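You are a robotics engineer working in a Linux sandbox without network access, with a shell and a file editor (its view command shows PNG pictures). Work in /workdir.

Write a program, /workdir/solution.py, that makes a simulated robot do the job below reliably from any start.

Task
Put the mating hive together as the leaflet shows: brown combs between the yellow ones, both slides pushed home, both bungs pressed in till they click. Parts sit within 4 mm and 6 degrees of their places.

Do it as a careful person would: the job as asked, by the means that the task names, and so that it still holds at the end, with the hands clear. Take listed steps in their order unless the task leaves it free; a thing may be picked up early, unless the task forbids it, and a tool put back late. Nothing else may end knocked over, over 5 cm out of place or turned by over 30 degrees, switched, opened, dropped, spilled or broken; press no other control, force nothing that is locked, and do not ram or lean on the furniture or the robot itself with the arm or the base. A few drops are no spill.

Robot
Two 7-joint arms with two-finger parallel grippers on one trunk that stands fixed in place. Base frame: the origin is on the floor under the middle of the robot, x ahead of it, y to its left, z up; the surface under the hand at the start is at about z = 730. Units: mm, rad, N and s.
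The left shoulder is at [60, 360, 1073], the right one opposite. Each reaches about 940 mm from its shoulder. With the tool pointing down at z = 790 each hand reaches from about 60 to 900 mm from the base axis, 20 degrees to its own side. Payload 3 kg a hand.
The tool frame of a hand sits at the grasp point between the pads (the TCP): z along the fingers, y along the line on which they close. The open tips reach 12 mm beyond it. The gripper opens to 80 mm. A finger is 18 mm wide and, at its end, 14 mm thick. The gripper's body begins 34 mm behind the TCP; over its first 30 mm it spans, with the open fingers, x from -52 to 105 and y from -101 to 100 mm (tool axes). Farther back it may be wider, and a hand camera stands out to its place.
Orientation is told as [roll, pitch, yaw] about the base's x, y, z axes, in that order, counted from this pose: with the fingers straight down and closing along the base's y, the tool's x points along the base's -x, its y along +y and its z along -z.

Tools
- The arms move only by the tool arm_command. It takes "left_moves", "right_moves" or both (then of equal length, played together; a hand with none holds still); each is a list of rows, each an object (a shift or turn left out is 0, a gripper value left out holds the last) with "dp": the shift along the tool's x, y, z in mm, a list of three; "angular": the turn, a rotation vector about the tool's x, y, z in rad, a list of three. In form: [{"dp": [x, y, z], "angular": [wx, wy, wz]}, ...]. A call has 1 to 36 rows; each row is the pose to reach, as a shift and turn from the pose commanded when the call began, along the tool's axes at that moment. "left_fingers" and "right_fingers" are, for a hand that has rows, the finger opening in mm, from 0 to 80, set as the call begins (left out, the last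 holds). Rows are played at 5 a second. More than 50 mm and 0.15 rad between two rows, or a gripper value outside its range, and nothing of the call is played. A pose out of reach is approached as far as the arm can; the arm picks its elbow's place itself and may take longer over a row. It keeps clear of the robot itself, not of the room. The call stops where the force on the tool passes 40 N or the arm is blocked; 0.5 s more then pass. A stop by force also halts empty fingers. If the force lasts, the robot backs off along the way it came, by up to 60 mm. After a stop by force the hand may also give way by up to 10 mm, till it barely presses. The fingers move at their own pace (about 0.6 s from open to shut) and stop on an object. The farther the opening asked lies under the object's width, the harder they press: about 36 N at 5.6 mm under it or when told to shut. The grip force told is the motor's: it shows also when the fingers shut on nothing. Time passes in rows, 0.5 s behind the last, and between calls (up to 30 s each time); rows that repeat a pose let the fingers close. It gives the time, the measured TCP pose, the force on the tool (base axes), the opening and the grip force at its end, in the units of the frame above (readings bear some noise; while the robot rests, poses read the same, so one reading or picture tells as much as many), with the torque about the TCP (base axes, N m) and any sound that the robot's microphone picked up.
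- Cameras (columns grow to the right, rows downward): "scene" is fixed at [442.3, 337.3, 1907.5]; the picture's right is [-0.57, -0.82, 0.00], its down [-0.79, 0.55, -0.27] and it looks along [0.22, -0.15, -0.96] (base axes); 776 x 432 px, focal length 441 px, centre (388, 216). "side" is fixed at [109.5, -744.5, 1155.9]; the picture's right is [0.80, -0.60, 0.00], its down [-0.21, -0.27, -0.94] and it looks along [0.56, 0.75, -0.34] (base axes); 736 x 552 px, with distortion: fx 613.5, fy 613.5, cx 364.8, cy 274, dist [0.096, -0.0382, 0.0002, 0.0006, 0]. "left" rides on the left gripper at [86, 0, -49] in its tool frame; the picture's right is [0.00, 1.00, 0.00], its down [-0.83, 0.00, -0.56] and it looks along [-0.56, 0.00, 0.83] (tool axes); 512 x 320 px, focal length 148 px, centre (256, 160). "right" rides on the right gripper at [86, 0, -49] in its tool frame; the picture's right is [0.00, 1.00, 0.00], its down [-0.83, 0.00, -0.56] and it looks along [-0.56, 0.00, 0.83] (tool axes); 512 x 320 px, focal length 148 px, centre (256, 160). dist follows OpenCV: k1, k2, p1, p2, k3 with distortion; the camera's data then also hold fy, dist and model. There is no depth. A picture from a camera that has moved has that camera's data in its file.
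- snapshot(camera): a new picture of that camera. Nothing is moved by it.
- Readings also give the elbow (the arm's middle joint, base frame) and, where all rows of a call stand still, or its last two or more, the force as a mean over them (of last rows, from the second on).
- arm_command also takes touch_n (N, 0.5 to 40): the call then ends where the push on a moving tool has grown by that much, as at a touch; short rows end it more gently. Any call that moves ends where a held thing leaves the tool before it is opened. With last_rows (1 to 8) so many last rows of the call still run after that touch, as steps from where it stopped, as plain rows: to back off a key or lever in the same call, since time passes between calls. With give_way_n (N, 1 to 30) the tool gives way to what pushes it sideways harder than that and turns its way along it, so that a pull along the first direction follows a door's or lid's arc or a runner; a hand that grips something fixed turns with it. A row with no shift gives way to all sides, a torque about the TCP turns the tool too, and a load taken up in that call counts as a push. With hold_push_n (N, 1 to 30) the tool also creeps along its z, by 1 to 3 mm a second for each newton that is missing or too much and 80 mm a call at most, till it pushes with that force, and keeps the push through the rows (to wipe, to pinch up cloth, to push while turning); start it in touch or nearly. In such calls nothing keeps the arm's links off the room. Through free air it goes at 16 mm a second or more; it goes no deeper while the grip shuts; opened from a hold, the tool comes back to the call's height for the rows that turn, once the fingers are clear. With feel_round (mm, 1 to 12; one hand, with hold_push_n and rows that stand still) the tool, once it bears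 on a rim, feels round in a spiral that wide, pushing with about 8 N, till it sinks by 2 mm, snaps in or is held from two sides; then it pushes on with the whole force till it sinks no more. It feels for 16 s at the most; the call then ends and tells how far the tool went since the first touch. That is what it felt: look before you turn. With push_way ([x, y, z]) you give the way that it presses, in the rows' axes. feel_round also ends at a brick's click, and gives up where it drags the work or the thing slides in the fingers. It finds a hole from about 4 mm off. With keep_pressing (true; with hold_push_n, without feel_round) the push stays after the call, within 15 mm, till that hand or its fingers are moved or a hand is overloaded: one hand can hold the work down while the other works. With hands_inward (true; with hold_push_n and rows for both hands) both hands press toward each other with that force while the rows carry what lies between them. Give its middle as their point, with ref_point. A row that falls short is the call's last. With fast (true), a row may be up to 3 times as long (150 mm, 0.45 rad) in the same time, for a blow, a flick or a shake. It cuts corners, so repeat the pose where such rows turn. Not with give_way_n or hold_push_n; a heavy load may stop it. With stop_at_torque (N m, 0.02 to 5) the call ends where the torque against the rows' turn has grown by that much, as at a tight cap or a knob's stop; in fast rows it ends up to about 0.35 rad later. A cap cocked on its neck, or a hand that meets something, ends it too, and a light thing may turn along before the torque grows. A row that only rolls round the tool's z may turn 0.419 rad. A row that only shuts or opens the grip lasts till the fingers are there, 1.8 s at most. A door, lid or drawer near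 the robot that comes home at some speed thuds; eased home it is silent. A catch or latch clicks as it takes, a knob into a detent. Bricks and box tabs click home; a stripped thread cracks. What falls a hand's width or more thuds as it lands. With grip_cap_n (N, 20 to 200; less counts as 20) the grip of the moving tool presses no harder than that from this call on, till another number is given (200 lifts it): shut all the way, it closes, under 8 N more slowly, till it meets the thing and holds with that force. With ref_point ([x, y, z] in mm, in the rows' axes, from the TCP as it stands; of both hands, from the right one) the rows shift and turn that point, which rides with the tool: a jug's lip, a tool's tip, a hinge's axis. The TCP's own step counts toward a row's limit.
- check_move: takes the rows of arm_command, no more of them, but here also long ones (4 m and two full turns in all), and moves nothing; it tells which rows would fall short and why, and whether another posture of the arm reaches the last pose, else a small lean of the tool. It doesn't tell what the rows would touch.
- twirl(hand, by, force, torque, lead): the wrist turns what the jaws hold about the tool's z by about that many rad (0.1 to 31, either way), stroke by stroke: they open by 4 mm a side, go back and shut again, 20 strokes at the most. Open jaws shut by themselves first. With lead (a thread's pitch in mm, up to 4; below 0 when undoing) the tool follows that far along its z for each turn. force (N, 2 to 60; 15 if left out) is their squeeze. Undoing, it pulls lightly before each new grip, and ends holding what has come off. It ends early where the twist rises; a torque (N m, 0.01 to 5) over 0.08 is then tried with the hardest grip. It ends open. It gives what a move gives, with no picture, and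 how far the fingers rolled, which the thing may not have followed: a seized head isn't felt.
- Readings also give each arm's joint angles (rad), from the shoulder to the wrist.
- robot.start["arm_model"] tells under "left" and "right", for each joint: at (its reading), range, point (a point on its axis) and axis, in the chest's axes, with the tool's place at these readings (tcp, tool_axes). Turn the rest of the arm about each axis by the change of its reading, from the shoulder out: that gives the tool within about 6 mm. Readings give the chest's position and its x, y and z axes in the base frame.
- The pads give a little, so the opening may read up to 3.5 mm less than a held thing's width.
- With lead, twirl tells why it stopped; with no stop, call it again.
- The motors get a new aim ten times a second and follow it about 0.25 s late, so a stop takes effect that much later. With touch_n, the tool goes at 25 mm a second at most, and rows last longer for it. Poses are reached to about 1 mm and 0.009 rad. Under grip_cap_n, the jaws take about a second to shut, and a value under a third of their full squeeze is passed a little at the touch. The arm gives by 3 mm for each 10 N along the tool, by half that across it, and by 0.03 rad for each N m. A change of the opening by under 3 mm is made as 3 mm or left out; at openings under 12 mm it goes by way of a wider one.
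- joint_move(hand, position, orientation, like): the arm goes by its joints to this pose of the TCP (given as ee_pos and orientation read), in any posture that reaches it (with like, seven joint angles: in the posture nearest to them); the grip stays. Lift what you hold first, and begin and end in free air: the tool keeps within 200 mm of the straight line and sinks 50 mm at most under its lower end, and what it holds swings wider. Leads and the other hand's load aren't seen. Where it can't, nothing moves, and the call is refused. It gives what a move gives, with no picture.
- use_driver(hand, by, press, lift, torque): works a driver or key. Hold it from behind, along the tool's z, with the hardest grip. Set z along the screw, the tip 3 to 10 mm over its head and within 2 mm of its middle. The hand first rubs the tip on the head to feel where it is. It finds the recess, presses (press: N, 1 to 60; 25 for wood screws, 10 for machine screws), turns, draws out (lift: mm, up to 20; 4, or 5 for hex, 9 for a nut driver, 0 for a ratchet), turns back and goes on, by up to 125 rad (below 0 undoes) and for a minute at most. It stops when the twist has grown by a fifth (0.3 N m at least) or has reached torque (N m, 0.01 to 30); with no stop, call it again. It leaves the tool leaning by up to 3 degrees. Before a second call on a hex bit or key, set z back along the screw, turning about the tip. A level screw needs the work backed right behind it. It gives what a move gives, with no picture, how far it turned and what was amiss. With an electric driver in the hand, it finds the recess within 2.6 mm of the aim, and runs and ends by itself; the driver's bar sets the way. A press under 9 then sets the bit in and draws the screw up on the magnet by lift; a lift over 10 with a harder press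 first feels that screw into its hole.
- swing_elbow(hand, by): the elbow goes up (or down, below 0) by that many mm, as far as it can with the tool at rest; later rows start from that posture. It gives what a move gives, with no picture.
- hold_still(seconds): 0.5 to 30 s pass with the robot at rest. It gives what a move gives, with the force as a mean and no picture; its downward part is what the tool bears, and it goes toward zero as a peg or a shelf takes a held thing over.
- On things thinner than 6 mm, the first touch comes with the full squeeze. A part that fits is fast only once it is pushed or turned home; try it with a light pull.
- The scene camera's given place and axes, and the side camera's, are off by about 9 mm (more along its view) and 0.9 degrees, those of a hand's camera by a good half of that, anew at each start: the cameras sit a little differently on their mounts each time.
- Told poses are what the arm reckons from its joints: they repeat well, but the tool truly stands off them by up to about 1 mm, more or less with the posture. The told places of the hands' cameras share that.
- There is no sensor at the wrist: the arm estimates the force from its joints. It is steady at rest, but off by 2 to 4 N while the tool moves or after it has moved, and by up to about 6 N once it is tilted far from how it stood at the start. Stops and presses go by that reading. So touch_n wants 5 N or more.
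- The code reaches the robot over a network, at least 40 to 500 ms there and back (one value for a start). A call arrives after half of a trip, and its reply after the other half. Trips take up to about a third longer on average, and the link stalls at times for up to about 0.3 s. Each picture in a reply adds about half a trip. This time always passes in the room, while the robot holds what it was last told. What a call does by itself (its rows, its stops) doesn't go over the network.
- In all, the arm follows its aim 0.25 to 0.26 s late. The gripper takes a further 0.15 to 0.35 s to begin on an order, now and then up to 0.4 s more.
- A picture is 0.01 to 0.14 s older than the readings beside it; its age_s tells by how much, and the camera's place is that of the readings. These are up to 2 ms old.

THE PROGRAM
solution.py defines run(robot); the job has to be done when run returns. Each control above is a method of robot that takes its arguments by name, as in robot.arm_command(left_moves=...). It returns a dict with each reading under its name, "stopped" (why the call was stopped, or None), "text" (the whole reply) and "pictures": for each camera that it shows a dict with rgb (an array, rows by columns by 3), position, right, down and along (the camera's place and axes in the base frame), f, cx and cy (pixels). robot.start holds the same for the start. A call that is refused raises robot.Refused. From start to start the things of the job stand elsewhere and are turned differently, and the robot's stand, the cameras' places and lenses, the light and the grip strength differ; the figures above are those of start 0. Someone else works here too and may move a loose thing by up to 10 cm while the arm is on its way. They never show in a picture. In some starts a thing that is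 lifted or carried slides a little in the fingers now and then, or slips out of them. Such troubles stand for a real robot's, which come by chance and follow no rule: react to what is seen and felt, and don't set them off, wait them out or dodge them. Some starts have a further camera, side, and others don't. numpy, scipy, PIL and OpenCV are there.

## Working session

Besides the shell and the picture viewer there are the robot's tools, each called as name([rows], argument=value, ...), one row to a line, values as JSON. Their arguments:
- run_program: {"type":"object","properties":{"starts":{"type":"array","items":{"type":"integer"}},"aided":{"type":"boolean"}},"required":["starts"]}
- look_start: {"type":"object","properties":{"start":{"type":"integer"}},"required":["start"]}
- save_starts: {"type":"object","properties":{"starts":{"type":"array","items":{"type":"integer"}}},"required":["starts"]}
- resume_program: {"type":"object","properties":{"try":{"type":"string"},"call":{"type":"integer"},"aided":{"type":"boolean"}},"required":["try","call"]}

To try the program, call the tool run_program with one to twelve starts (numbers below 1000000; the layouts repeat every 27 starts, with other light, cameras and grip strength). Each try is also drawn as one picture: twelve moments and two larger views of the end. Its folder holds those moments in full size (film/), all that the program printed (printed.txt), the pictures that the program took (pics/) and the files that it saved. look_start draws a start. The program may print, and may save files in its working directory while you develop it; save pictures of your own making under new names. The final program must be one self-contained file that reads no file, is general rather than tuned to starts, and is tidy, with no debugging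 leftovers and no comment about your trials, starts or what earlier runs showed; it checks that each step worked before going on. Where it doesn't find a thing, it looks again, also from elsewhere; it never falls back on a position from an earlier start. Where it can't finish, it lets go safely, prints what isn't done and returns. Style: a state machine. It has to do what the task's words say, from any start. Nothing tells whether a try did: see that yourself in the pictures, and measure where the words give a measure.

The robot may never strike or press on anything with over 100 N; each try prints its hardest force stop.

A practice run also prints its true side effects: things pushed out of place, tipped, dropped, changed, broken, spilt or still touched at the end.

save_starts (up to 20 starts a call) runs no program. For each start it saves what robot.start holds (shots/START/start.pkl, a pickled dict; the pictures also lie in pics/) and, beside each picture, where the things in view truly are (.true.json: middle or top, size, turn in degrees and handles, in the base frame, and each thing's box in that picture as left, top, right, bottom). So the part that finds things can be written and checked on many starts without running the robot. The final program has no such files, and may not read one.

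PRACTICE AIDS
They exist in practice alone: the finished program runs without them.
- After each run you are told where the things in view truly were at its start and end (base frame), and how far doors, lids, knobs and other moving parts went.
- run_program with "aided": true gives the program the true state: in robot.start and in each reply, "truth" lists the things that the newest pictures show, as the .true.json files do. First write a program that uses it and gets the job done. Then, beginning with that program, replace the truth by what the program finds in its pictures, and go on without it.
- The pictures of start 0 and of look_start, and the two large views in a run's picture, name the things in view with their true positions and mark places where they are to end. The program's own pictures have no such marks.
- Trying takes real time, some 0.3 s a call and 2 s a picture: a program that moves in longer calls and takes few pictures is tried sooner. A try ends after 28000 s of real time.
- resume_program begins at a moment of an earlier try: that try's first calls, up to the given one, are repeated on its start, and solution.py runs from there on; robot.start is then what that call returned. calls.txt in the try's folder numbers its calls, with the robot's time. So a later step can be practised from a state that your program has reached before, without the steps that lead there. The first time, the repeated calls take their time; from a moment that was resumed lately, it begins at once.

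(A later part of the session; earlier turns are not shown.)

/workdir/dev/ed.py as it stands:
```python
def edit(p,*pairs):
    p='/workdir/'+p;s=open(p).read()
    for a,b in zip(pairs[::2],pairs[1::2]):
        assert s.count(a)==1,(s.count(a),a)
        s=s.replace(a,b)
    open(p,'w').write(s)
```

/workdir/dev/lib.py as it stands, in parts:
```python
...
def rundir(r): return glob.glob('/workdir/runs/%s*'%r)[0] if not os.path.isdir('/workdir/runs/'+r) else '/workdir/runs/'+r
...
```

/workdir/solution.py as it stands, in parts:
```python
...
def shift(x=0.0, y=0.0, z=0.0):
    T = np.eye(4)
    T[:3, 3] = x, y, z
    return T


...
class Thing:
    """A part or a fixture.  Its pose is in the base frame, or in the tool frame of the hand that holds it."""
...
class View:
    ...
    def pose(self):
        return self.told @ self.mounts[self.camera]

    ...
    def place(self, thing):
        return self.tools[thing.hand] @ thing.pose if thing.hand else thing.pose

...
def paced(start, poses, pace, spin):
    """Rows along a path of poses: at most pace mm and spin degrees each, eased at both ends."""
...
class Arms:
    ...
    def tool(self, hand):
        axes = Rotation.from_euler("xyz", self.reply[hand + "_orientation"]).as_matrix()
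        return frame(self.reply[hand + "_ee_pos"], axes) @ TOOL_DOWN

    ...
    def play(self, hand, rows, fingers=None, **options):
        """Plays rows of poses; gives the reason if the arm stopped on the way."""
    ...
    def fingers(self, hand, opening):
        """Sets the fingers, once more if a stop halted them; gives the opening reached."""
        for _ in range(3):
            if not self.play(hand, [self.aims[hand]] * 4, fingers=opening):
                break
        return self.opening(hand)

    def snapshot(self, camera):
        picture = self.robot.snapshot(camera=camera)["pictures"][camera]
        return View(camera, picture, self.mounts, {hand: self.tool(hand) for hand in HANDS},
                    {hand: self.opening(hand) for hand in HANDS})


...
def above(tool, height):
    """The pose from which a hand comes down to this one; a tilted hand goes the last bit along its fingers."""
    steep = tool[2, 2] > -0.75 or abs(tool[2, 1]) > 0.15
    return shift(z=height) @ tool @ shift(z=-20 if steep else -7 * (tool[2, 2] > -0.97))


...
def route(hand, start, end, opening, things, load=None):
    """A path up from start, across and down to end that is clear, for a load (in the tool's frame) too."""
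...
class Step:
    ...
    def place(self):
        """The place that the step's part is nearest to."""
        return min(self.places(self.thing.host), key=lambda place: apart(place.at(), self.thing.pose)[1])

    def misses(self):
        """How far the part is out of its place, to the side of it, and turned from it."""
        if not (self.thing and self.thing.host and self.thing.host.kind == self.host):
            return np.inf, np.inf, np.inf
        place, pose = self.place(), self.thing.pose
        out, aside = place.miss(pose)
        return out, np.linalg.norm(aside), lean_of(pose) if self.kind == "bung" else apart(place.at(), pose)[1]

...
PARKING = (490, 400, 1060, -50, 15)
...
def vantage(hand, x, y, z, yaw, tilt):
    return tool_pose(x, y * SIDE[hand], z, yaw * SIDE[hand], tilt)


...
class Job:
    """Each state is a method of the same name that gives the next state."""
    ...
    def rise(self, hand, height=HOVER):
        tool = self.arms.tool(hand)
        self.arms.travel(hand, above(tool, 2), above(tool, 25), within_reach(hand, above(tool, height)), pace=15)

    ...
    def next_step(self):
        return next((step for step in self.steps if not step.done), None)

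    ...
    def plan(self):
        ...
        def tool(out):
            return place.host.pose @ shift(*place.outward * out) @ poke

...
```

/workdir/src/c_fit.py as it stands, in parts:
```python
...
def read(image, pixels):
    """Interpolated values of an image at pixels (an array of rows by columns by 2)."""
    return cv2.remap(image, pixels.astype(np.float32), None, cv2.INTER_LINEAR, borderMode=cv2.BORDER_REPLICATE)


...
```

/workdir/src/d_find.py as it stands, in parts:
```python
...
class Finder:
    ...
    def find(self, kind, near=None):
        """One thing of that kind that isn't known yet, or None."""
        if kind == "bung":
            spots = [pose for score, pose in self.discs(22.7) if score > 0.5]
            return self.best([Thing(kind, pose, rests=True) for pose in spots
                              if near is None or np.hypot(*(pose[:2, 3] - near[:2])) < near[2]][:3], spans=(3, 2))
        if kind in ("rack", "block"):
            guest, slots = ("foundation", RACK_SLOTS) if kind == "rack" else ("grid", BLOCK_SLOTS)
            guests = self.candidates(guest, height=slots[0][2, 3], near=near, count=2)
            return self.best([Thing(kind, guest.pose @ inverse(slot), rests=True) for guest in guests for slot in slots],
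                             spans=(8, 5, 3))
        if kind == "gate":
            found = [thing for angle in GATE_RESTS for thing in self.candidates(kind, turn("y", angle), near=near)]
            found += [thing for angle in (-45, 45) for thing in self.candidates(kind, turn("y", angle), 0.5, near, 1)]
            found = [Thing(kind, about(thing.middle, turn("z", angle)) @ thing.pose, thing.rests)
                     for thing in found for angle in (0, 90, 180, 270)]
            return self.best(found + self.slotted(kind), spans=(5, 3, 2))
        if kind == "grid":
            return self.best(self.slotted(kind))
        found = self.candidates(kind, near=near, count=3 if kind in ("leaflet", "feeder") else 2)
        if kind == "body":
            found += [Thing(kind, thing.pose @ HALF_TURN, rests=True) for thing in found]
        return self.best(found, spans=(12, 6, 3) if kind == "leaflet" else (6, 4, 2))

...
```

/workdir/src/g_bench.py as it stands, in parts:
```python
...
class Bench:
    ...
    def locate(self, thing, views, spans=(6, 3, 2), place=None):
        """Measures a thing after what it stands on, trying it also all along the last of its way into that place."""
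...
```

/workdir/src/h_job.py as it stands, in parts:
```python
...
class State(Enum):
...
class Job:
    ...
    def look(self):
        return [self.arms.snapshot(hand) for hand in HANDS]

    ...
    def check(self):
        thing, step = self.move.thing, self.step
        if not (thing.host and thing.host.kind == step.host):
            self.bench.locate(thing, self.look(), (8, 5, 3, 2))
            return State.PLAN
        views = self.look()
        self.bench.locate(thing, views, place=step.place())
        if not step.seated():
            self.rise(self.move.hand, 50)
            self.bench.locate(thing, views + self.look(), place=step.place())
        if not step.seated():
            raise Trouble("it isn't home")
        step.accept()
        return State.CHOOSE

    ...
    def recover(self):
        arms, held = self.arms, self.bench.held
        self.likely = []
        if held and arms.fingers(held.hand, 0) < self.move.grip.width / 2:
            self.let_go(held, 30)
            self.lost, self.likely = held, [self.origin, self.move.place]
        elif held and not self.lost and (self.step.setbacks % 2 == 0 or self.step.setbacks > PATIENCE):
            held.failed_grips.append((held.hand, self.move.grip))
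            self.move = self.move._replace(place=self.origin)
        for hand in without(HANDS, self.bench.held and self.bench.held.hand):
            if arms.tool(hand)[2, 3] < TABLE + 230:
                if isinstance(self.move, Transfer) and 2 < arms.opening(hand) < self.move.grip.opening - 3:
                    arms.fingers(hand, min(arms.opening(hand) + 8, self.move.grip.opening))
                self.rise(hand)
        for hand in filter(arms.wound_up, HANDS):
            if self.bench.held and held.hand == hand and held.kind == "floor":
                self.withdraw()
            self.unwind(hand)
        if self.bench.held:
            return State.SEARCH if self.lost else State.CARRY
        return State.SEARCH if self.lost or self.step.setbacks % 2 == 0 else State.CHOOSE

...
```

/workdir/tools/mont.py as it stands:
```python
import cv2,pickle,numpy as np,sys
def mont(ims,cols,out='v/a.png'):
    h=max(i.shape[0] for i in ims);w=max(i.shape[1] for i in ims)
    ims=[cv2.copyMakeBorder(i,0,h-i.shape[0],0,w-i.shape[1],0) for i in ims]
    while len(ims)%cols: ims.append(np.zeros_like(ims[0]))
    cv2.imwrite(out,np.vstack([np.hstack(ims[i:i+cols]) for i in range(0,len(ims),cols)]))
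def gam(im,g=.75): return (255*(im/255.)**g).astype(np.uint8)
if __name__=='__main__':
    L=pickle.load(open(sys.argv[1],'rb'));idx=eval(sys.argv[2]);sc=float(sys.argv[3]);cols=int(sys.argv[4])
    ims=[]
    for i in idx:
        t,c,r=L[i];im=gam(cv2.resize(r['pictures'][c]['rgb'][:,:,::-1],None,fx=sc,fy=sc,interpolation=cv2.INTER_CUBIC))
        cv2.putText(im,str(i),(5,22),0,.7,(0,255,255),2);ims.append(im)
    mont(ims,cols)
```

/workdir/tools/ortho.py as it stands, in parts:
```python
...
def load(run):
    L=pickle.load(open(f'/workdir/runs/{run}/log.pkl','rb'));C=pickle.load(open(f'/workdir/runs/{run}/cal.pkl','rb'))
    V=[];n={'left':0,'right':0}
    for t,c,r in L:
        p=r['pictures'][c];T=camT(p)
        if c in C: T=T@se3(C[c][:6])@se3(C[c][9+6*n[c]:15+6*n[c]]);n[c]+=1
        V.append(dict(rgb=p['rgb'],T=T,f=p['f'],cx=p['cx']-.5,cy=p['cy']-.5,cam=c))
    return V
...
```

View /workdir/v/a.png

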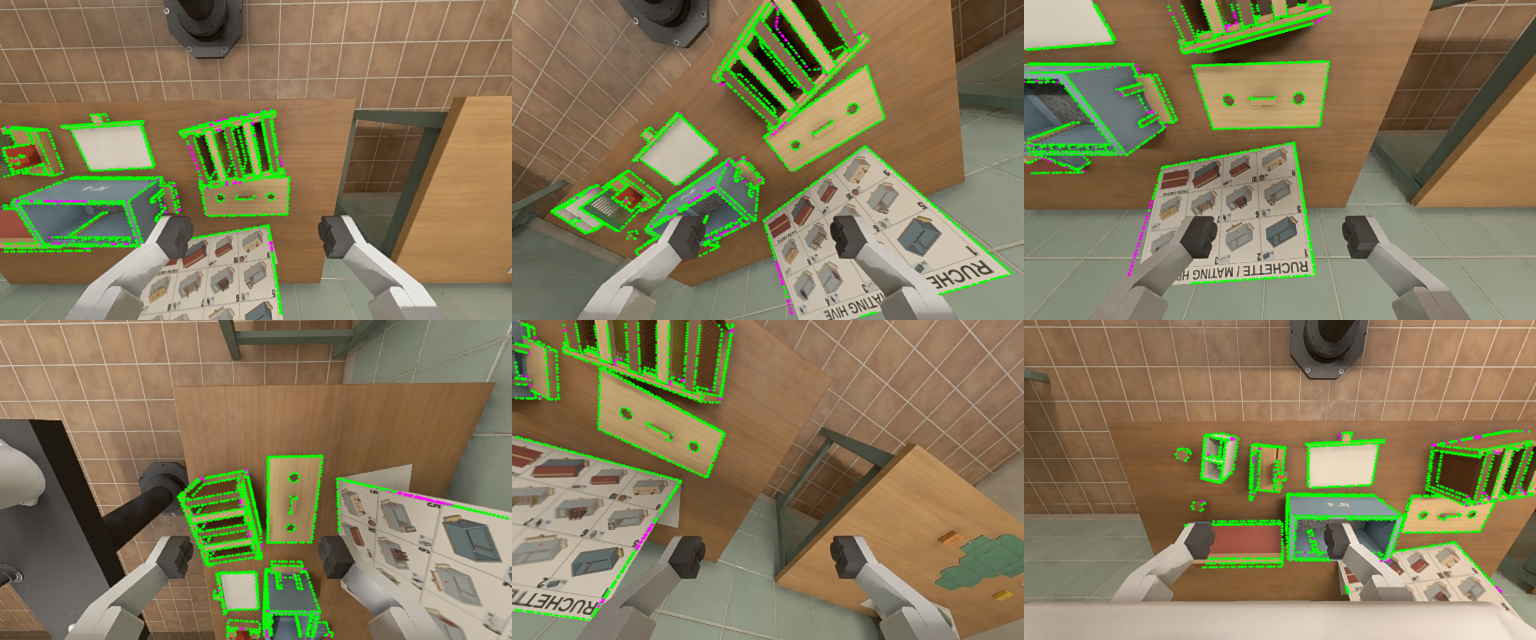

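```bash
cd /workdir && python - <<'E'
exec(open('dev/ed.py').read())
edit('src/d_find.py','count=3 if kind in ("leaflet", "feeder") else 2)','count={"leaflet": 10, "feeder": 3}.get(kind, 2))')
E
dev/lg 033_start110 395 75 | cut -c1-200
```

```text
GRIP [bung 2] #398 806s cpu80
     #399 808s r 6r  [607.5, -466.4, 790.1] F[-0.4, 1.0, 0.5] op55.9  
   see v[400] bung m0.59 w0.50 n28 g0.9 d[-0.3 -0.1 -0. ] 0.0deg err[-0.7 -0.8  0.2] yaw0/104 tilt0
     #401 812s r 15r {touch_n: 9} [605.3, -467.6, 755.1] F[1.2, 1.7, 1.5] op55.9  
     #402 814s r 4r {fingers: 0.0} [605.1, -467.7, 755.1] F[0.8, 1.6, 1.3] op31.7  
CARRY [bung 2] #402 814s cpu80
     #403 816s r 8r  [605.1, -467.7, 777.3] F[0.5, 0.8, -0.9] op31.7  
     #404 822s r 24r  [729.6, -95.0, 903.0] F[0.4, -0.8, -0.3] op31.7  
INSERT [bung 2] #404 822s cpu80
   see v[405, 406] bung(held) m0.69 w0.58 n25 g0.7 d[1.2 0.1 0.9] 0.1deg err[-1.3 -0.9 -0.5] yaw32/137 tilt1
   see v[405, 406] crown m0.74 w0.69 n279 g0.9 d[-2.3 -1.7 -0.9] 1.3deg err[-0.4 -0.4  1.2] yaw-86/93 tilt0
     #407 824s r 6r {touch_n: 9} [728.8, -95.3, 893.2] F[0.5, 0.9, 0.0] op31.7  
     #408 825s r 2r {touch_n: 9} [728.8, -95.2, 893.3] F[0.4, 1.0, 0.0] op31.7  
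   see v[409, 410] bung(held) m0.70 w0.57 n25 g0.7 d[0. 0. 0.] 0.0deg err[-1.  -1.3 -1.2] yaw33/137 tilt0
   see v[409, 410] crown m0.72 w0.62 n267 g0.8 d[ 0.2 -0.6  0. ] 0.6deg err[-0.3 -1.1  1.3] yaw-87/93 tilt0
     #411 826s r 2r {touch_n: 9} [728.8, -95.2, 892.3] F[0.0, 1.2, 0.4] op31.7  
   see v[412, 413] bung(held) m0.68 w0.57 n25 g0.7 d[ 0. -0.  0.] 0.0deg err[-0.8 -1.2 -1.2] yaw32/137 tilt1
   see v[412, 413] crown m0.71 w0.62 n265 g0.8 d[-0.4  0.3 -0. ] 0.2deg err[-0.6 -0.7  1.2] yaw-87/93 tilt0
     #414 829s r 8r {touch_n: 8} [728.7, -95.4, 887.5] F[0.2, 1.0, 1.6] op31.7  
   see v[415, 416] bung(held) m0.64 w0.52 n22 g0.7 d[-0. -0.  0.] 0.0deg err[-0.9 -1.4 -1. ] yaw33/137 tilt1
   see v[415, 416] crown m0.74 w0.67 n256 g0.8 d[-0.1  0.8  0.1] 0.7deg err[-0.8 -0.9  1.3] yaw-86/93 tilt0
     #417 831s r 8r {touch_n: 7} [728.8, -94.9, 885.9] F[0.9, 1.7, 0.1] op31.7 [stopped in row 7 (right hand): TOUCH] 
RELEASE [bung 2] #417 831s cpu81
     #418 833s r 4r {fingers: 56.0} [728.2, -95.8, 886.0] F[1.4, 1.8, -0.1] op55.6  
     #419 835s r 7r  [728.5, -95.2, 937.3] F[0.8, -0.3, -1.6] op55.6  
PLAN [bung 2] #419 835s cpu81
PUSH [bung 2] #419 835s cpu81
     #420 840s r 24r {fingers: 0.0} [728.4, -95.9, 948.0] F[0.8, 0.6, 0.9] op0.0  
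   see v[421, 422] body m0.70 w0.54 n120 g1.4 d[0.2 0.  0. ] 0.0deg err[-0.8 -0.6  0.5] yaw-89/-90 tilt0
   see v[421, 422] crown m0.79 w0.68 n219 g1.1 d[-0.7  0.4 -0.9] 0.5deg err[-0.3 -0.6  0.4] yaw-86/93 tilt0
   see v[421, 422] bung m0.72 w0.55 n36 g1.1 d[0.9 0.3 0.3] 0.4deg err[ 0.5 -0.4 -1.6] yaw33/137 tilt0
   miss bung out 3.8 aside 0.6 deg 0.9 False
     #423 844s r 13r {touch_n: 9} [727.0, -95.8, 902.3] F[-0.2, 2.4, 0.9] op0.0  
     #424 847s r 12r  [727.6, -95.7, 894.6] F[-5.7, -2.1, 17.2] op0.0  
     #425 850s r 11r  [727.8, -95.8, 890.1] F[-13.6, -4.9, 35.9] op0.0 [heard: snap] 
     #426 852s r 10r  [728.1, -95.2, 923.7] F[0.5, 0.9, -0.1] op0.0  
CHECK [bung 2] #426 852s cpu81
   see v[427, 428] body m0.66 w0.54 n115 g1.4 d[0.3 0.  0. ] 0.0deg err[-0.4 -0.6  0.5] yaw-89/-90 tilt0
   see v[427, 428] crown m0.79 w0.66 n214 g0.9 d[ 0.3 -0.7 -0.3] 0.4deg err[-0.6 -1.3  0.1] yaw-86/93 tilt0
   see v[427, 428] bung m0.74 w0.54 n33 g1.0 d[ 0.5  1.5 -0.1] 0.3deg err[0.1 0.3 0.4] yaw33/137 tilt0
   miss bung out -0.1 aside 1.5 deg 1.1 True
   miss bung out -0.1 aside 1.5 deg 1.1 True
CHOOSE [bung 2] #428 852s cpu81
REVIEW [bung 2] #428 852s cpu81
   see v[430, 431] body m0.71 w0.64 n182 g1.6 d[-0.1  0.2  0. ] 0.1deg err[-0.6 -0.4  0.5] yaw-89/-90 tilt0
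   see v[430, 431] floor m0.77 w0.60 n162 g1.6 d[-1.3 -0.8  0.4] 2.5deg err[ 0.6 -0.   0.7] yaw-89/-90 tilt0
   miss floor out 0.8 aside 2.0 deg 2.5 True
   see v[430, 431] body m0.71 w0.64 n184 g1.6 d[0.  0.2 0. ] 0.0deg err[-0.6 -0.3  0.5] yaw-89/-90 tilt0
   see v[430, 431] gate m0.78 w0.50 n36 g2.9 d[ 0.8 -0.3  0.3] 0.4deg err[ 1.  -0.5 -1.2] yaw-90/-90 tilt2
   miss gate out 0.3 aside 0.9 deg 0.4 True
   see v[430, 431] body m0.71 w0.65 n184 g1.6 d[-0.   0.1 -0. ] 0.0deg err[-0.6 -0.2  0.5] yaw-89/-90 tilt0
   see v[430, 431] crown m0.76 w0.71 n303 g1.2 d[-0.2  0.3  0.7] 0.7deg err[-1.  -0.5  0.8] yaw-87/93 tilt0
   miss crown out 0.8 aside 7.3 deg 2.8 False
   see v[430, 431] body m0.73 w0.65 n171 g1.7 d[-0.1 -0.1 -0. ] 0.0deg err[-0.6 -0.3  0.5] yaw-89/-90 tilt0
   see v[430, 431] crown m0.76 w0.71 n326 g1.2 d[0.  0.1 0. ] 0.0deg err[-1.  -0.5  0.8] yaw-87/93 tilt0
   see v[430, 431] bung m0.74 w0.57 n37 g1.4 d[ 0.  -0.2 -0.3] 0.2deg err[-1.  -0.8 -0.4] yaw32/51 tilt0
   miss bung out -0.3 aside 0.2 deg 0.2 True
   see v[430, 431] body m0.72 w0.65 n168 g1.7 d[-0.1 -0.1 -0. ] 0.0deg err[-0.7 -0.4  0.5] yaw-89/-90 tilt0
   see v[430, 431] crown m0.76 w0.71 n325 g1.2 d[0.  0.1 0. ] 0.0deg err[-1.  -0.5  0.8] yaw-87/93 tilt0
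   see v[430, 431] bung m0.72 w0.53 n34 g1.4 d[ 0.   0.6 -0.1] 0.4deg err[-1.   0.2  1. ] yaw32/137 tilt0
   miss bung out -0.1 aside 0.6 deg 0.1 True
CHOOSE [bung 2] #431 856s cpu82
PLAN [crown board] #431 856s cpu82
   plan crown right (724.1 -15.5 855.8 y-87.1 l0.4) -> (730.4 -12.1 855.0 y-89.9 l0.0) grip [ 0.  0. 24.] tilt 0
APPROACH [crown board] #431 856s cpu82
     #432 862s r 19r {fingers: 40.0} [723.5, -15.6, 950.2] F[1.1, 1.1, 0.9] op40.0  
   see v[433, 434] body m0.69 w0.54 n124 g1.8 d[0.2 0.  0. ] 0.0deg err[-0.5 -0.4  0.5] yaw-89/-90 tilt0
   see v[433, 434] crown m0.75 w0.66 n202 g1.2 d[ 0.2 -0.5 -0.3] 0.3deg err[-0.7 -1.   0.6] yaw-86/93 tilt0
GRIP [crown board] #434 862s cpu83
     #435 864s r 6r  [723.8, -16.1, 907.9] F[1.7, 1.4, 0.6] op40.0  
   see v[436] body m0.81 w0.50 n26 g0.9 d[-0.  0. -0.] 0.0deg err[-0.5 -0.4  0.5] yaw-89/-90 tilt0
   see v[436] crown m0.62 w0.50 n134 g0.8 d[ 0.2 -0.2 -0.3] 0.1deg err[-0.6 -1.2  0.3] yaw-86/93 tilt0
     #437 868s r 13r {touch_n: 9} [724.5, -16.3, 879.2] F[1.2, 0.3, 0.3] op40.0  
     #438 870s r 4r {fingers: 0.0} [724.5, -16.3, 879.3] F[1.3, -0.2, 0.0] op15.6  
CARRY [crown board] #438 870s cpu83
```

```bash
cd /workdir && dev/lg 033_start110 350 62 | cut -c1-200; python - <<'E'
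exec(open('/workdir/dev/lib.py').read())
for r in ('033_start110',):
  for f in sorted(glob.glob(rundir(r)+'/views/*.pkl'),key=lambda f:int(f.split('/')[-1][:-4])):
    n=int(f.split('/')[-1][:-4])
    if 355<n<410:
        e=pickle.load(open(f,'rb'));print(n,e['camera'],[(t['centre'],t['yaw'],t['tilt']) for t in e['truth'] if t['name']=='crown board'])
E
```

```text
RELEASE [crown board] #358 733s cpu78
     #359 735s l 4r {fingers: 40.0} [730.7, -12.9, 879.6] F[-0.6, 1.3, 0.2] op39.8  
     #360 737s l 7r  [730.5, -12.9, 923.6] F[-0.8, 0.4, 0.4] op39.8  
CHECK [crown board] #360 737s cpu78
   see v[361, 362] body m0.79 w0.55 n92 g3.7 d[ 0. -0.  0.] 0.0deg err[-1.1 -0.8  0.5] yaw-89/-90 tilt0
   see v[361, 362] crown m0.77 w0.70 n240 g0.7 d[-0.6 -0.6  0.2] 0.2deg err[-1.2 -0.4  1. ] yaw-89/90 tilt0
   miss crown out 1.0 aside 0.8 deg 0.2 True
   miss crown out 1.0 aside 0.8 deg 0.2 True
CHOOSE [crown board] #362 737s cpu78
PLAN [bung 1] #362 737s cpu78
   plan bung right (692.3 -422.6 730.0 y-0.1 l0.0) -> (729.5 66.6 855.9 y30.3 l0.2) grip [ 0.  0. 25.] tilt 15
APPROACH [bung 1] #362 737s cpu79
     #364 746s r 16r {fingers: 56.0} [691.9, -424.3, 832.1] F[0.0, 2.0, 2.0] op55.9  
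   see v[365, 366] bung m0.54 w0.49 n30 g1.1 d[-0.1 -0.3 -0. ] 0.0deg err[ 0.2 -0.8  0.2] yaw0/18 tilt0
GRIP [bung 1] #366 746s cpu79
     #367 749s r 6r  [690.9, -424.7, 789.9] F[-0.7, 2.1, 0.6] op55.9  
   see v[368] bung m0.56 w0.49 n34 g0.8 d[-0.1 -0.1  0. ] 0.0deg err[ 0.1 -0.9  0.2] yaw0/18 tilt0
     #369 753s r 15r {touch_n: 9} [692.1, -422.4, 755.3] F[0.6, 1.5, 1.3] op55.9  
     #370 754s r 4r {fingers: 0.0} [692.1, -422.4, 755.3] F[0.6, 1.5, 1.2] op31.7  
CARRY [bung 1] #370 754s cpu79
     #371 757s r 8r  [692.1, -422.8, 777.3] F[0.6, 0.7, -1.0] op31.7  
     #372 763s r 30r  [730.0, 66.9, 904.7] F[0.9, 0.9, 1.2] op31.7  
INSERT [bung 1] #372 763s cpu79
   see v[373, 374] bung(held) m0.71 w0.54 n30 g0.7 d[ 0.4  0.6 -0.7] 0.1deg err[-0.5 -1.1  0.1] yaw30/49 tilt0
   see v[373, 374] crown m0.71 w0.64 n181 g0.8 d[ 0.3 -0.7 -0.7] 0.3deg err[-0.9 -1.1  0.3] yaw-89/90 tilt0
     #375 766s r 6r {touch_n: 9} [730.6, 66.5, 891.7] F[1.1, 0.4, 2.4] op31.7  
     #376 766s r 2r {touch_n: 9} [730.6, 66.4, 891.9] F[1.2, 0.3, 2.3] op31.7  
   see v[377, 378] bung(held) m0.65 w0.56 n31 g0.7 d[-0.  0. -0.] 0.0deg err[-1.  -1.6  0.3] yaw30/49 tilt0
   see v[377, 378] crown m0.65 w0.60 n169 g0.7 d[ 0.1 -0.   0.1] 0.0deg err[-0.8 -1.1  0.4] yaw-89/90 tilt0
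     #379 769s r 8r {touch_n: 8} [730.9, 66.4, 887.0] F[-0.2, 0.7, 4.0] op31.7  
   see v[380, 381] bung(held) m0.69 w0.57 n31 g0.7 d[ 0.  0. -0.] 0.0deg err[-0.7 -1.6  0.4] yaw30/49 tilt0
   see v[380, 381] crown m0.68 w0.61 n162 g0.7 d[-0.2 -0.2 -0. ] 0.3deg err[-1.  -1.3  0.4] yaw-89/90 tilt0
     #382 771s r 9r {touch_n: 7} [730.7, 66.5, 885.8] F[0.4, 1.1, 2.0] op31.7 [stopped in row 7 (right hand): TOUCH] 
RELEASE [bung 1] #382 771s cpu79
     #383 773s r 4r {fingers: 56.0} [730.7, 66.5, 885.8] F[0.5, 0.7, 1.4] op55.9  
     #384 775s r 7r  [730.5, 65.0, 937.8] F[1.1, 1.4, -0.9] op55.9  
PLAN [bung 1] #384 775s cpu79
PUSH [bung 1] #384 775s cpu79
     #386 785s l 18r {fingers: 0.0} [729.6, 64.8, 949.7] F[-0.2, 1.2, -0.1] op0.0  
   see v[387, 388] body m0.76 w0.69 n220 g1.3 d[-0.  0. -0.] 0.0deg err[-1.1 -0.8  0.5] yaw-89/-90 tilt0
   see v[387, 388] crown m0.49 w0.38 n261 g1.2 d[-3.1 -0.9  1.1] 1.9deg err[1.9 0.8 1.5] yaw-88/93 tilt0
   see v[387, 388] bung m0.71 w0.55 n35 g1.0 d[-3.1  0.5 -0.3] 0.1deg err[0.2 1.1 1.2] yaw32/51 tilt0
   miss bung out 5.1 aside 3.0 deg 0.4 False
     #389 789s l 14r {touch_n: 9} [724.7, 63.9, 905.1] F[0.2, 1.2, 1.1] op0.0  
     #390 792s l 13r  [724.7, 64.1, 895.3] F[-2.0, 0.8, 14.6] op0.0  
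     #391 795s l 11r  [724.6, 64.1, 890.8] F[-8.8, 4.4, 30.0] op0.0 [heard: snap] 
     #392 798s l 10r  [724.1, 65.4, 926.9] F[0.1, 0.2, 0.4] op0.0  
CHECK [bung 1] #392 798s cpu80
   see v[393, 394] body m0.77 w0.70 n251 g1.1 d[0.1 0.2 0. ] 0.0deg err[-1.  -0.6  0.5] yaw-89/-90 tilt0
   see v[393, 394] crown m0.67 w0.55 n250 g0.9 d[-0.2  0.4  0.6] 1.1deg err[1.9 1.3 2.1] yaw-87/93 tilt0
   see v[393, 394] bung m0.48 w0.45 n38 g0.8 d[ 0.1  1.4 -0.3] 0.1deg err[2.4 2.7 2.4] yaw32/51 tilt0
   miss bung out -0.3 aside 1.4 deg 1.4 True
   miss bung out -0.3 aside 1.4 deg 1.4 True
CHOOSE [bung 1] #394 798s cpu80
PLAN [bung 2] #394 798s cpu80
   plan bung right (605.7 -467.6 730.0 y0.1 l0.0) -> (730.1 -94.4 855.7 y32.5 l1.4) grip [ 0.  0. 25.] tilt 15
APPROACH [bung 2] #394 798s cpu80
     #396 806s r 16r {fingers: 56.0} [607.2, -466.2, 831.5] F[0.0, -0.6, 0.5] op55.9  
   see v[397, 398] bung m0.61 w0.53 n28 g1.3 d[-0.2 -0.1 -0. ] 0.0deg err[-0.5 -0.7  0.2] yaw0/104 tilt0
GRIP [bung 2] #398 806s cpu80
     #399 808s r 6r  [607.5, -466.4, 790.1] F[-0.4, 1.0, 0.5] op55.9  
   see v[400] bung m0.59 w0.50 n28 g0.9 d[-0.3 -0.1 -0. ] 0.0deg err[-0.7 -0.8  0.2] yaw0/104 tilt0
356 left [([731.0, -13.0, 869.0], 90.0, 0)]
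357 right [([731.0, -13.0, 869.0], 90.0, 0), ([731.0, -13.0, 869.0], 90.0, 0)]
361 left [([731.0, -13.0, 868.0], 90.0, 0)]
362 right [([731.0, -13.0, 868.0], 90.0, 0)]
365 left [([731.0, -13.0, 868.0], 90.0, 0)]
366 right [([731.0, -13.0, 868.0], 90.0, 0)]
368 right [([731.0, -13.0, 868.0], 90.0, 0)]
373 left [([731.0, -13.0, 868.0], 90.0, 0)]
374 right [([731.0, -13.0, 868.0], 90.0, 0)]
377 left [([731.0, -13.0, 868.0], 90.0, 0)]
378 right [([731.0, -13.0, 868.0], 90.0, 0)]
380 left [([731.0, -13.0, 868.0], 90.0, 0)]
381 right [([731.0, -13.0, 868.0], 90.0, 0)]
387 left [([725.0, -16.0, 868.0], 93.0, 0)]
388 right [([725.0, -16.0, 868.0], 93.0, 0)]
393 left [([725.0, -16.0, 868.0], 93.0, 0)]
394 right [([725.0, -16.0, 868.0], 93.0, 0)]
397 left [([725.0, -16.0, 868.0], 93.0, 0)]
398 right [([725.0, -16.0, 868.0], 93.0, 0)]
400 right [([725.0, -16.0, 868.0], 93.0, 0)]
405 left [([725.0, -16.0, 868.0], 93.0, 0)]
406 right [([725.0, -16.0, 868.0], 93.0, 0)]
409 left [([725.0, -16.0, 868.0], 93.0, 0)]
```

```bash
cd /workdir && cat > dev/x3.py <<'E'
import pickle,sys
def run(robot):
    sys.stdout=open('log.txt','w',buffering=1);np.set_printoptions(suppress=True,linewidth=200,precision=2)
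    S=pickle.load(open('/workdir/runs/033_start110/state/384.pkl','rb'))
    J=Job(robot);th=[Thing(k,p,r) for k,p,r,_,_ in S['things']]
    for t,e in zip(th,S['things']): t.host=None if e[3] is None else th[e[3]]
    J.bench.things=th;A=J.arms;h='right'
    def q(s):
        r=robot.snapshot(camera='scene');L=r['truth'];L=L['things'] if isinstance(L,dict) else L
        print(s,A.reply['right_ee_pos'],A.reply['right_wrist_force'],A.reply['left_ee_pos'],[(t['centre'],t['yaw']) for t in L if t['name'] in('crown board','cork bung')])
    q('start');A.fingers(h,56);q('open');J.rise(h,45);q('risen')
    path=route(h,A.tool(h),vantage(h,*PARKING),80,th);print([p[:3,3] for p in path])
    rows=paced(A.aims[h],path,35,6)
    for k in range(0,len(rows),5):
        A.play(h,rows[k:k+5],fingers=80);q(k)
    for s,(i,done) in zip(J.steps,S['steps']):s.thing=None if i is None else th[i];s.done=done
    J.step=J.next_step();J.plan();thing,hand,poke=J.move;place=J.step.place()
    end=above(place.host.pose@shift(z=max(J.step.misses()[0],0)+9)@poke,45)
    path=route(hand,A.tool(hand),end,80,th);print([p[:3,3] for p in path])
    rows=paced(A.aims[hand],path,35,6)
    for k in range(0,len(rows),5):
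        A.play(hand,rows[k:k+5],fingers=0);q(k)
E
(cat src/[a-y]*.py; cat dev/x3.py) > solution.py
```

```text
(no output)
```

resume_program(try="033_start110", call=382, aided=true)

```text
start 110: the program ran to its end; ended at 793 s after 23 calls; force stops 0; side effects: none; picture: runs/036_start110/film.png
truly, at the start (base frame, mm): hive body middle [830.0, 67.0, 792.0], turned 83.0 degrees; floor slide middle [625.0, 61.0, 740.0], turned 90.0 degrees; entrance slide middle [644.0, -182.0, 772.0], turned -93.0 degrees; queen grid middle [641.0, -246.0, 788.0], turned -93.0 degrees; syrup feeder middle [617.0, -323.0, 779.0], turned -75.0 degrees; foundation frame middle [632.0, 296.0, 794.0], turned -92.0 degrees; comb frame middle [637.0, 416.0, 794.0], turned -92.0 degrees; comb frame middle [633.0, 336.0, 794.0], turned -92.0 degrees; comb frame middle [630.0, 256.0, 794.0], turned -92.0 degrees; foundation frame middle [635.0, 376.0, 794.0], turned -92.0 degrees; crown board middle [816.0, 449.0, 743.0], turned 84.0 degrees; hive roof middle [922.0, -360.0, 775.0], turned -155.0 degrees; cork bung middle [606.0, -467.0, 741.0], turned 104.0 degrees; cork bung middle [692.0, -422.0, 741.0], turned 18.0 degrees; slotted block middle [642.0, -219.0, 743.0], turned -93.0 degrees; frame rack middle [633.0, 336.0, 783.0], turned -92.0 degrees
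truly, at the end (base frame, mm): hive body middle [731.0, 6.0, 792.0], turned -90.0 degrees; floor slide middle [708.0, -13.0, 748.0], turned -90.0 degrees; entrance slide middle [729.0, 138.0, 785.0], turned -90.0 degrees; queen grid middle [731.0, -72.0, 800.0], turned -90.0 degrees; syrup feeder middle [731.0, -110.0, 797.0], turned -90.0 degrees; foundation frame middle [730.0, 90.0, 805.0], turned -90.0 degrees; comb frame middle [730.0, -14.0, 805.0], turned -90.0 degrees; comb frame middle [730.0, 56.0, 805.0], turned -90.0 degrees; comb frame middle [730.0, 21.0, 805.0], turned -90.0 degrees; foundation frame middle [732.0, -49.0, 805.0], turned 91.0 degrees; crown board middle [731.0, -13.0, 868.0], turned 90.0 degrees; hive roof middle [922.0, -360.0, 775.0], turned -155.0 degrees; cork bung middle [606.0, -467.0, 741.0], turned 104.0 degrees; cork bung middle [731.0, 67.0, 872.0], turned 49.0 degrees; frame rack middle [633.0, 336.0, 783.0], turned -92.0 degrees; slotted block middle [642.0, -220.0, 743.0], turned -93.0 degrees
```

```bash
cd /workdir && cat runs/036_start110/log.txt runs/036_start110/printed.txt | cut -c1-400
```

```text
start [731.0, 66.4, 885.9] [0.4, 1.1, 2.0] [490.3, 399.5, 1059.3] [([731.0, -13.0, 868.0], 90.0), ([606.0, -467.0, 741.0], 104.0), ([731.0, 67.0, 872.0], 49.0)]
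open [731.0, 66.4, 885.9] [0.4, 0.8, 1.8] [490.3, 399.5, 1059.3] [([731.0, -13.0, 868.0], 90.0), ([606.0, -467.0, 741.0], 104.0), ([731.0, 67.0, 872.0], 49.0)]
risen [730.6, 64.8, 937.3] [-0.6, 1.8, -0.8] [490.3, 399.5, 1059.3] [([731.0, -13.0, 868.0], 90.0), ([606.0, -467.0, 741.0], 104.0), ([731.0, 67.0, 872.0], 49.0)]
[array([ 730.6,   64.8, 1060. ]), array([ 721.69,   47.59, 1060.  ]), array([ 712.78,   30.37, 1060.  ]), array([ 703.87,   13.16, 1060.  ]), array([ 694.96,   -4.06, 1060.  ]), array([ 686.04,  -21.27, 1060.  ]), array([ 677.13,  -38.49, 1060.  ]), array([ 668.22,  -55.7 , 1060.  ]), array([ 659.31,  -72.92, 1060.  ]), array([ 650.4 ,  -90.13, 1060.  ]), array([ 641.49, -107.35, 1060.  ]), array(
0 [723.3, 53.1, 1060.7] [1.0, 0.9, 0.0] [490.2, 399.4, 1059.4] [([731.0, -13.0, 868.0], 90.0), ([606.0, -467.0, 741.0], 104.0), ([731.0, 67.0, 872.0], 49.0)]
5 [645.9, -98.3, 1059.8] [1.0, 1.5, 0.2] [490.6, 399.4, 1059.1] [([731.0, -13.0, 868.0], 90.0), ([606.0, -467.0, 741.0], 104.0), ([731.0, 67.0, 872.0], 49.0)]
10 [568.2, -249.0, 1060.2] [1.6, 0.9, 0.7] [490.6, 399.5, 1059.0] [([731.0, -13.0, 868.0], 90.0), ([606.0, -467.0, 741.0], 104.0), ([731.0, 67.0, 872.0], 49.0)]
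15 [494.7, -389.7, 1060.3] [0.0, 1.3, 0.5] [490.5, 399.5, 1059.1] [([731.0, -13.0, 868.0], 90.0), ([606.0, -467.0, 741.0], 104.0), ([731.0, 67.0, 872.0], 49.0)]
20 [490.9, -399.4, 1060.2] [1.5, 1.8, -0.2] [490.5, 399.6, 1059.1] [([731.0, -13.0, 868.0], 90.0), ([606.0, -467.0, 741.0], 104.0), ([731.0, 67.0, 872.0], 49.0)]
[array([ 490.5,  399.6, 1059.1]), array([ 501.91,  383.69, 1059.1 ]), array([ 513.31,  367.79, 1059.1 ]), array([ 524.72,  351.88, 1059.1 ]), array([ 536.13,  335.97, 1059.1 ]), array([ 547.53,  320.06, 1059.1 ]), array([ 558.94,  304.16, 1059.1 ]), array([ 570.35,  288.25, 1059.1 ]), array([ 581.76,  272.34, 1059.1 ]), array([ 593.16,  256.43, 1059.1 ]), array([ 604.57,  240.53, 1059.1 ]), array(
0 [490.6, -399.4, 1060.4] [1.1, 1.1, 0.0] [570.7, 287.8, 1059.1] [([731.0, -13.0, 868.0], 90.0), ([606.0, -467.0, 741.0], 104.0), ([731.0, 67.0, 872.0], 49.0)]
5 [490.6, -399.4, 1060.4] [1.4, 0.1, 0.6] [672.0, 146.3, 1059.6] [([731.0, -13.0, 868.0], 90.0), ([606.0, -467.0, 741.0], 104.0), ([731.0, 67.0, 872.0], 49.0)]
10 [490.5, -399.4, 1060.4] [1.1, 0.7, 1.0] [730.0, 65.2, 983.7] [([731.0, -13.0, 868.0], 90.0), ([606.0, -467.0, 741.0], 104.0), ([731.0, 67.0, 872.0], 49.0)]
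15 [490.5, -399.6, 1060.4] [1.2, 0.8, 1.0] [729.9, 64.6, 947.9] [([731.0, -13.0, 868.0], 90.0), ([606.0, -467.0, 741.0], 104.0), ([731.0, 67.0, 872.0], 49.0)]
```

```bash
cd /workdir && python - <<'E'
exec(open('dev/ed.py').read())
edit('src/h_job.py','''            self.bench.locate(thing, self.look(), (8, 5, 3, 2))
            return State.PLAN
''','''            self.bench.locate(thing, self.look(), (8, 5, 3, 2))
            return State.CHOOSE
''','''        self.likely = []
        if held and arms''','''        self.likely = []
        if self.step.kind == "roof" and not self.step.thing:  # The crown board may have shifted into its way.
            self.reviews = ["roof", None]
        if held and arms''')
E
./mk2 "dict(calls=1400, sb=12, clock=3200)"; cat dev/sm dev/sd
```

```text
#!/usr/bin/env python
import sys,glob,re
for d in sorted(glob.glob('/workdir/runs/%s*'%sys.argv[1]),key=lambda d:int(d.split('start')[1])):
    L=open(d+'/log.txt').read().splitlines();st='';out=[];last=None;end=''
    for l in L:
        m=re.match(r'([A-Z_]+) \[(.*)\] (#\d+) (\d+s)',l)
        if m:
            end=m[1]+m[3]+' '+m[4]
            if m[1]!='RECOVER':st=m[1]+m[3]
        elif re.match(r'[a-z][a-z 0-9]*: ',l):
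            t=re.sub(r'the (left|right) arm stopped: (stopped in row \d+ \(\w+ hand\): )?','',l);t=re.sub('the force on the tool changed.*','TOUCH',t);t=re.sub(';.*','',t)
            key=(st.split('#')[0],t)
            if key==last: out[-1]+='+'
            else: out.append(st+' '+t)
            last=key
        elif l.startswith(('SKIP','Not done','   found','   fallen','   NOTE')) or 'Error' in l: out.append(l.strip()[:110]);last=None
    print('==',d.split('/')[-1],end);[print('  ',o[:150]) for o in out[:int(sys.argv[2]) if len(sys.argv)>2 else 25]]
#!/bin/bash
# summary of a drop run
for f in /workdir/runs/$1*/log.txt; do echo "== $f"; awk '/^[A-Z]+ \[/{split($0,a,"#");split(a[2],b," ");n=b[1];st=$1} /^DROP|^GIVEN|^   fallen|^Not done|Error|^   TRUE/{print "#" n, $0;d=1;next} /^[a-z][a-z 0-9]*: /{if($0!~/on purpose/)print "#" n, st, $0;next} /^CHOOSE/{if(p=="CHECK")d=0} /^[A-Z]+ \[/{p=$1} /^   plan/&&d{print "#" n,$0}' $f | sed "s/'//g;s/the force on the tool changed.*/TOUCH/" | cut -c1-${2:-190}; done
```

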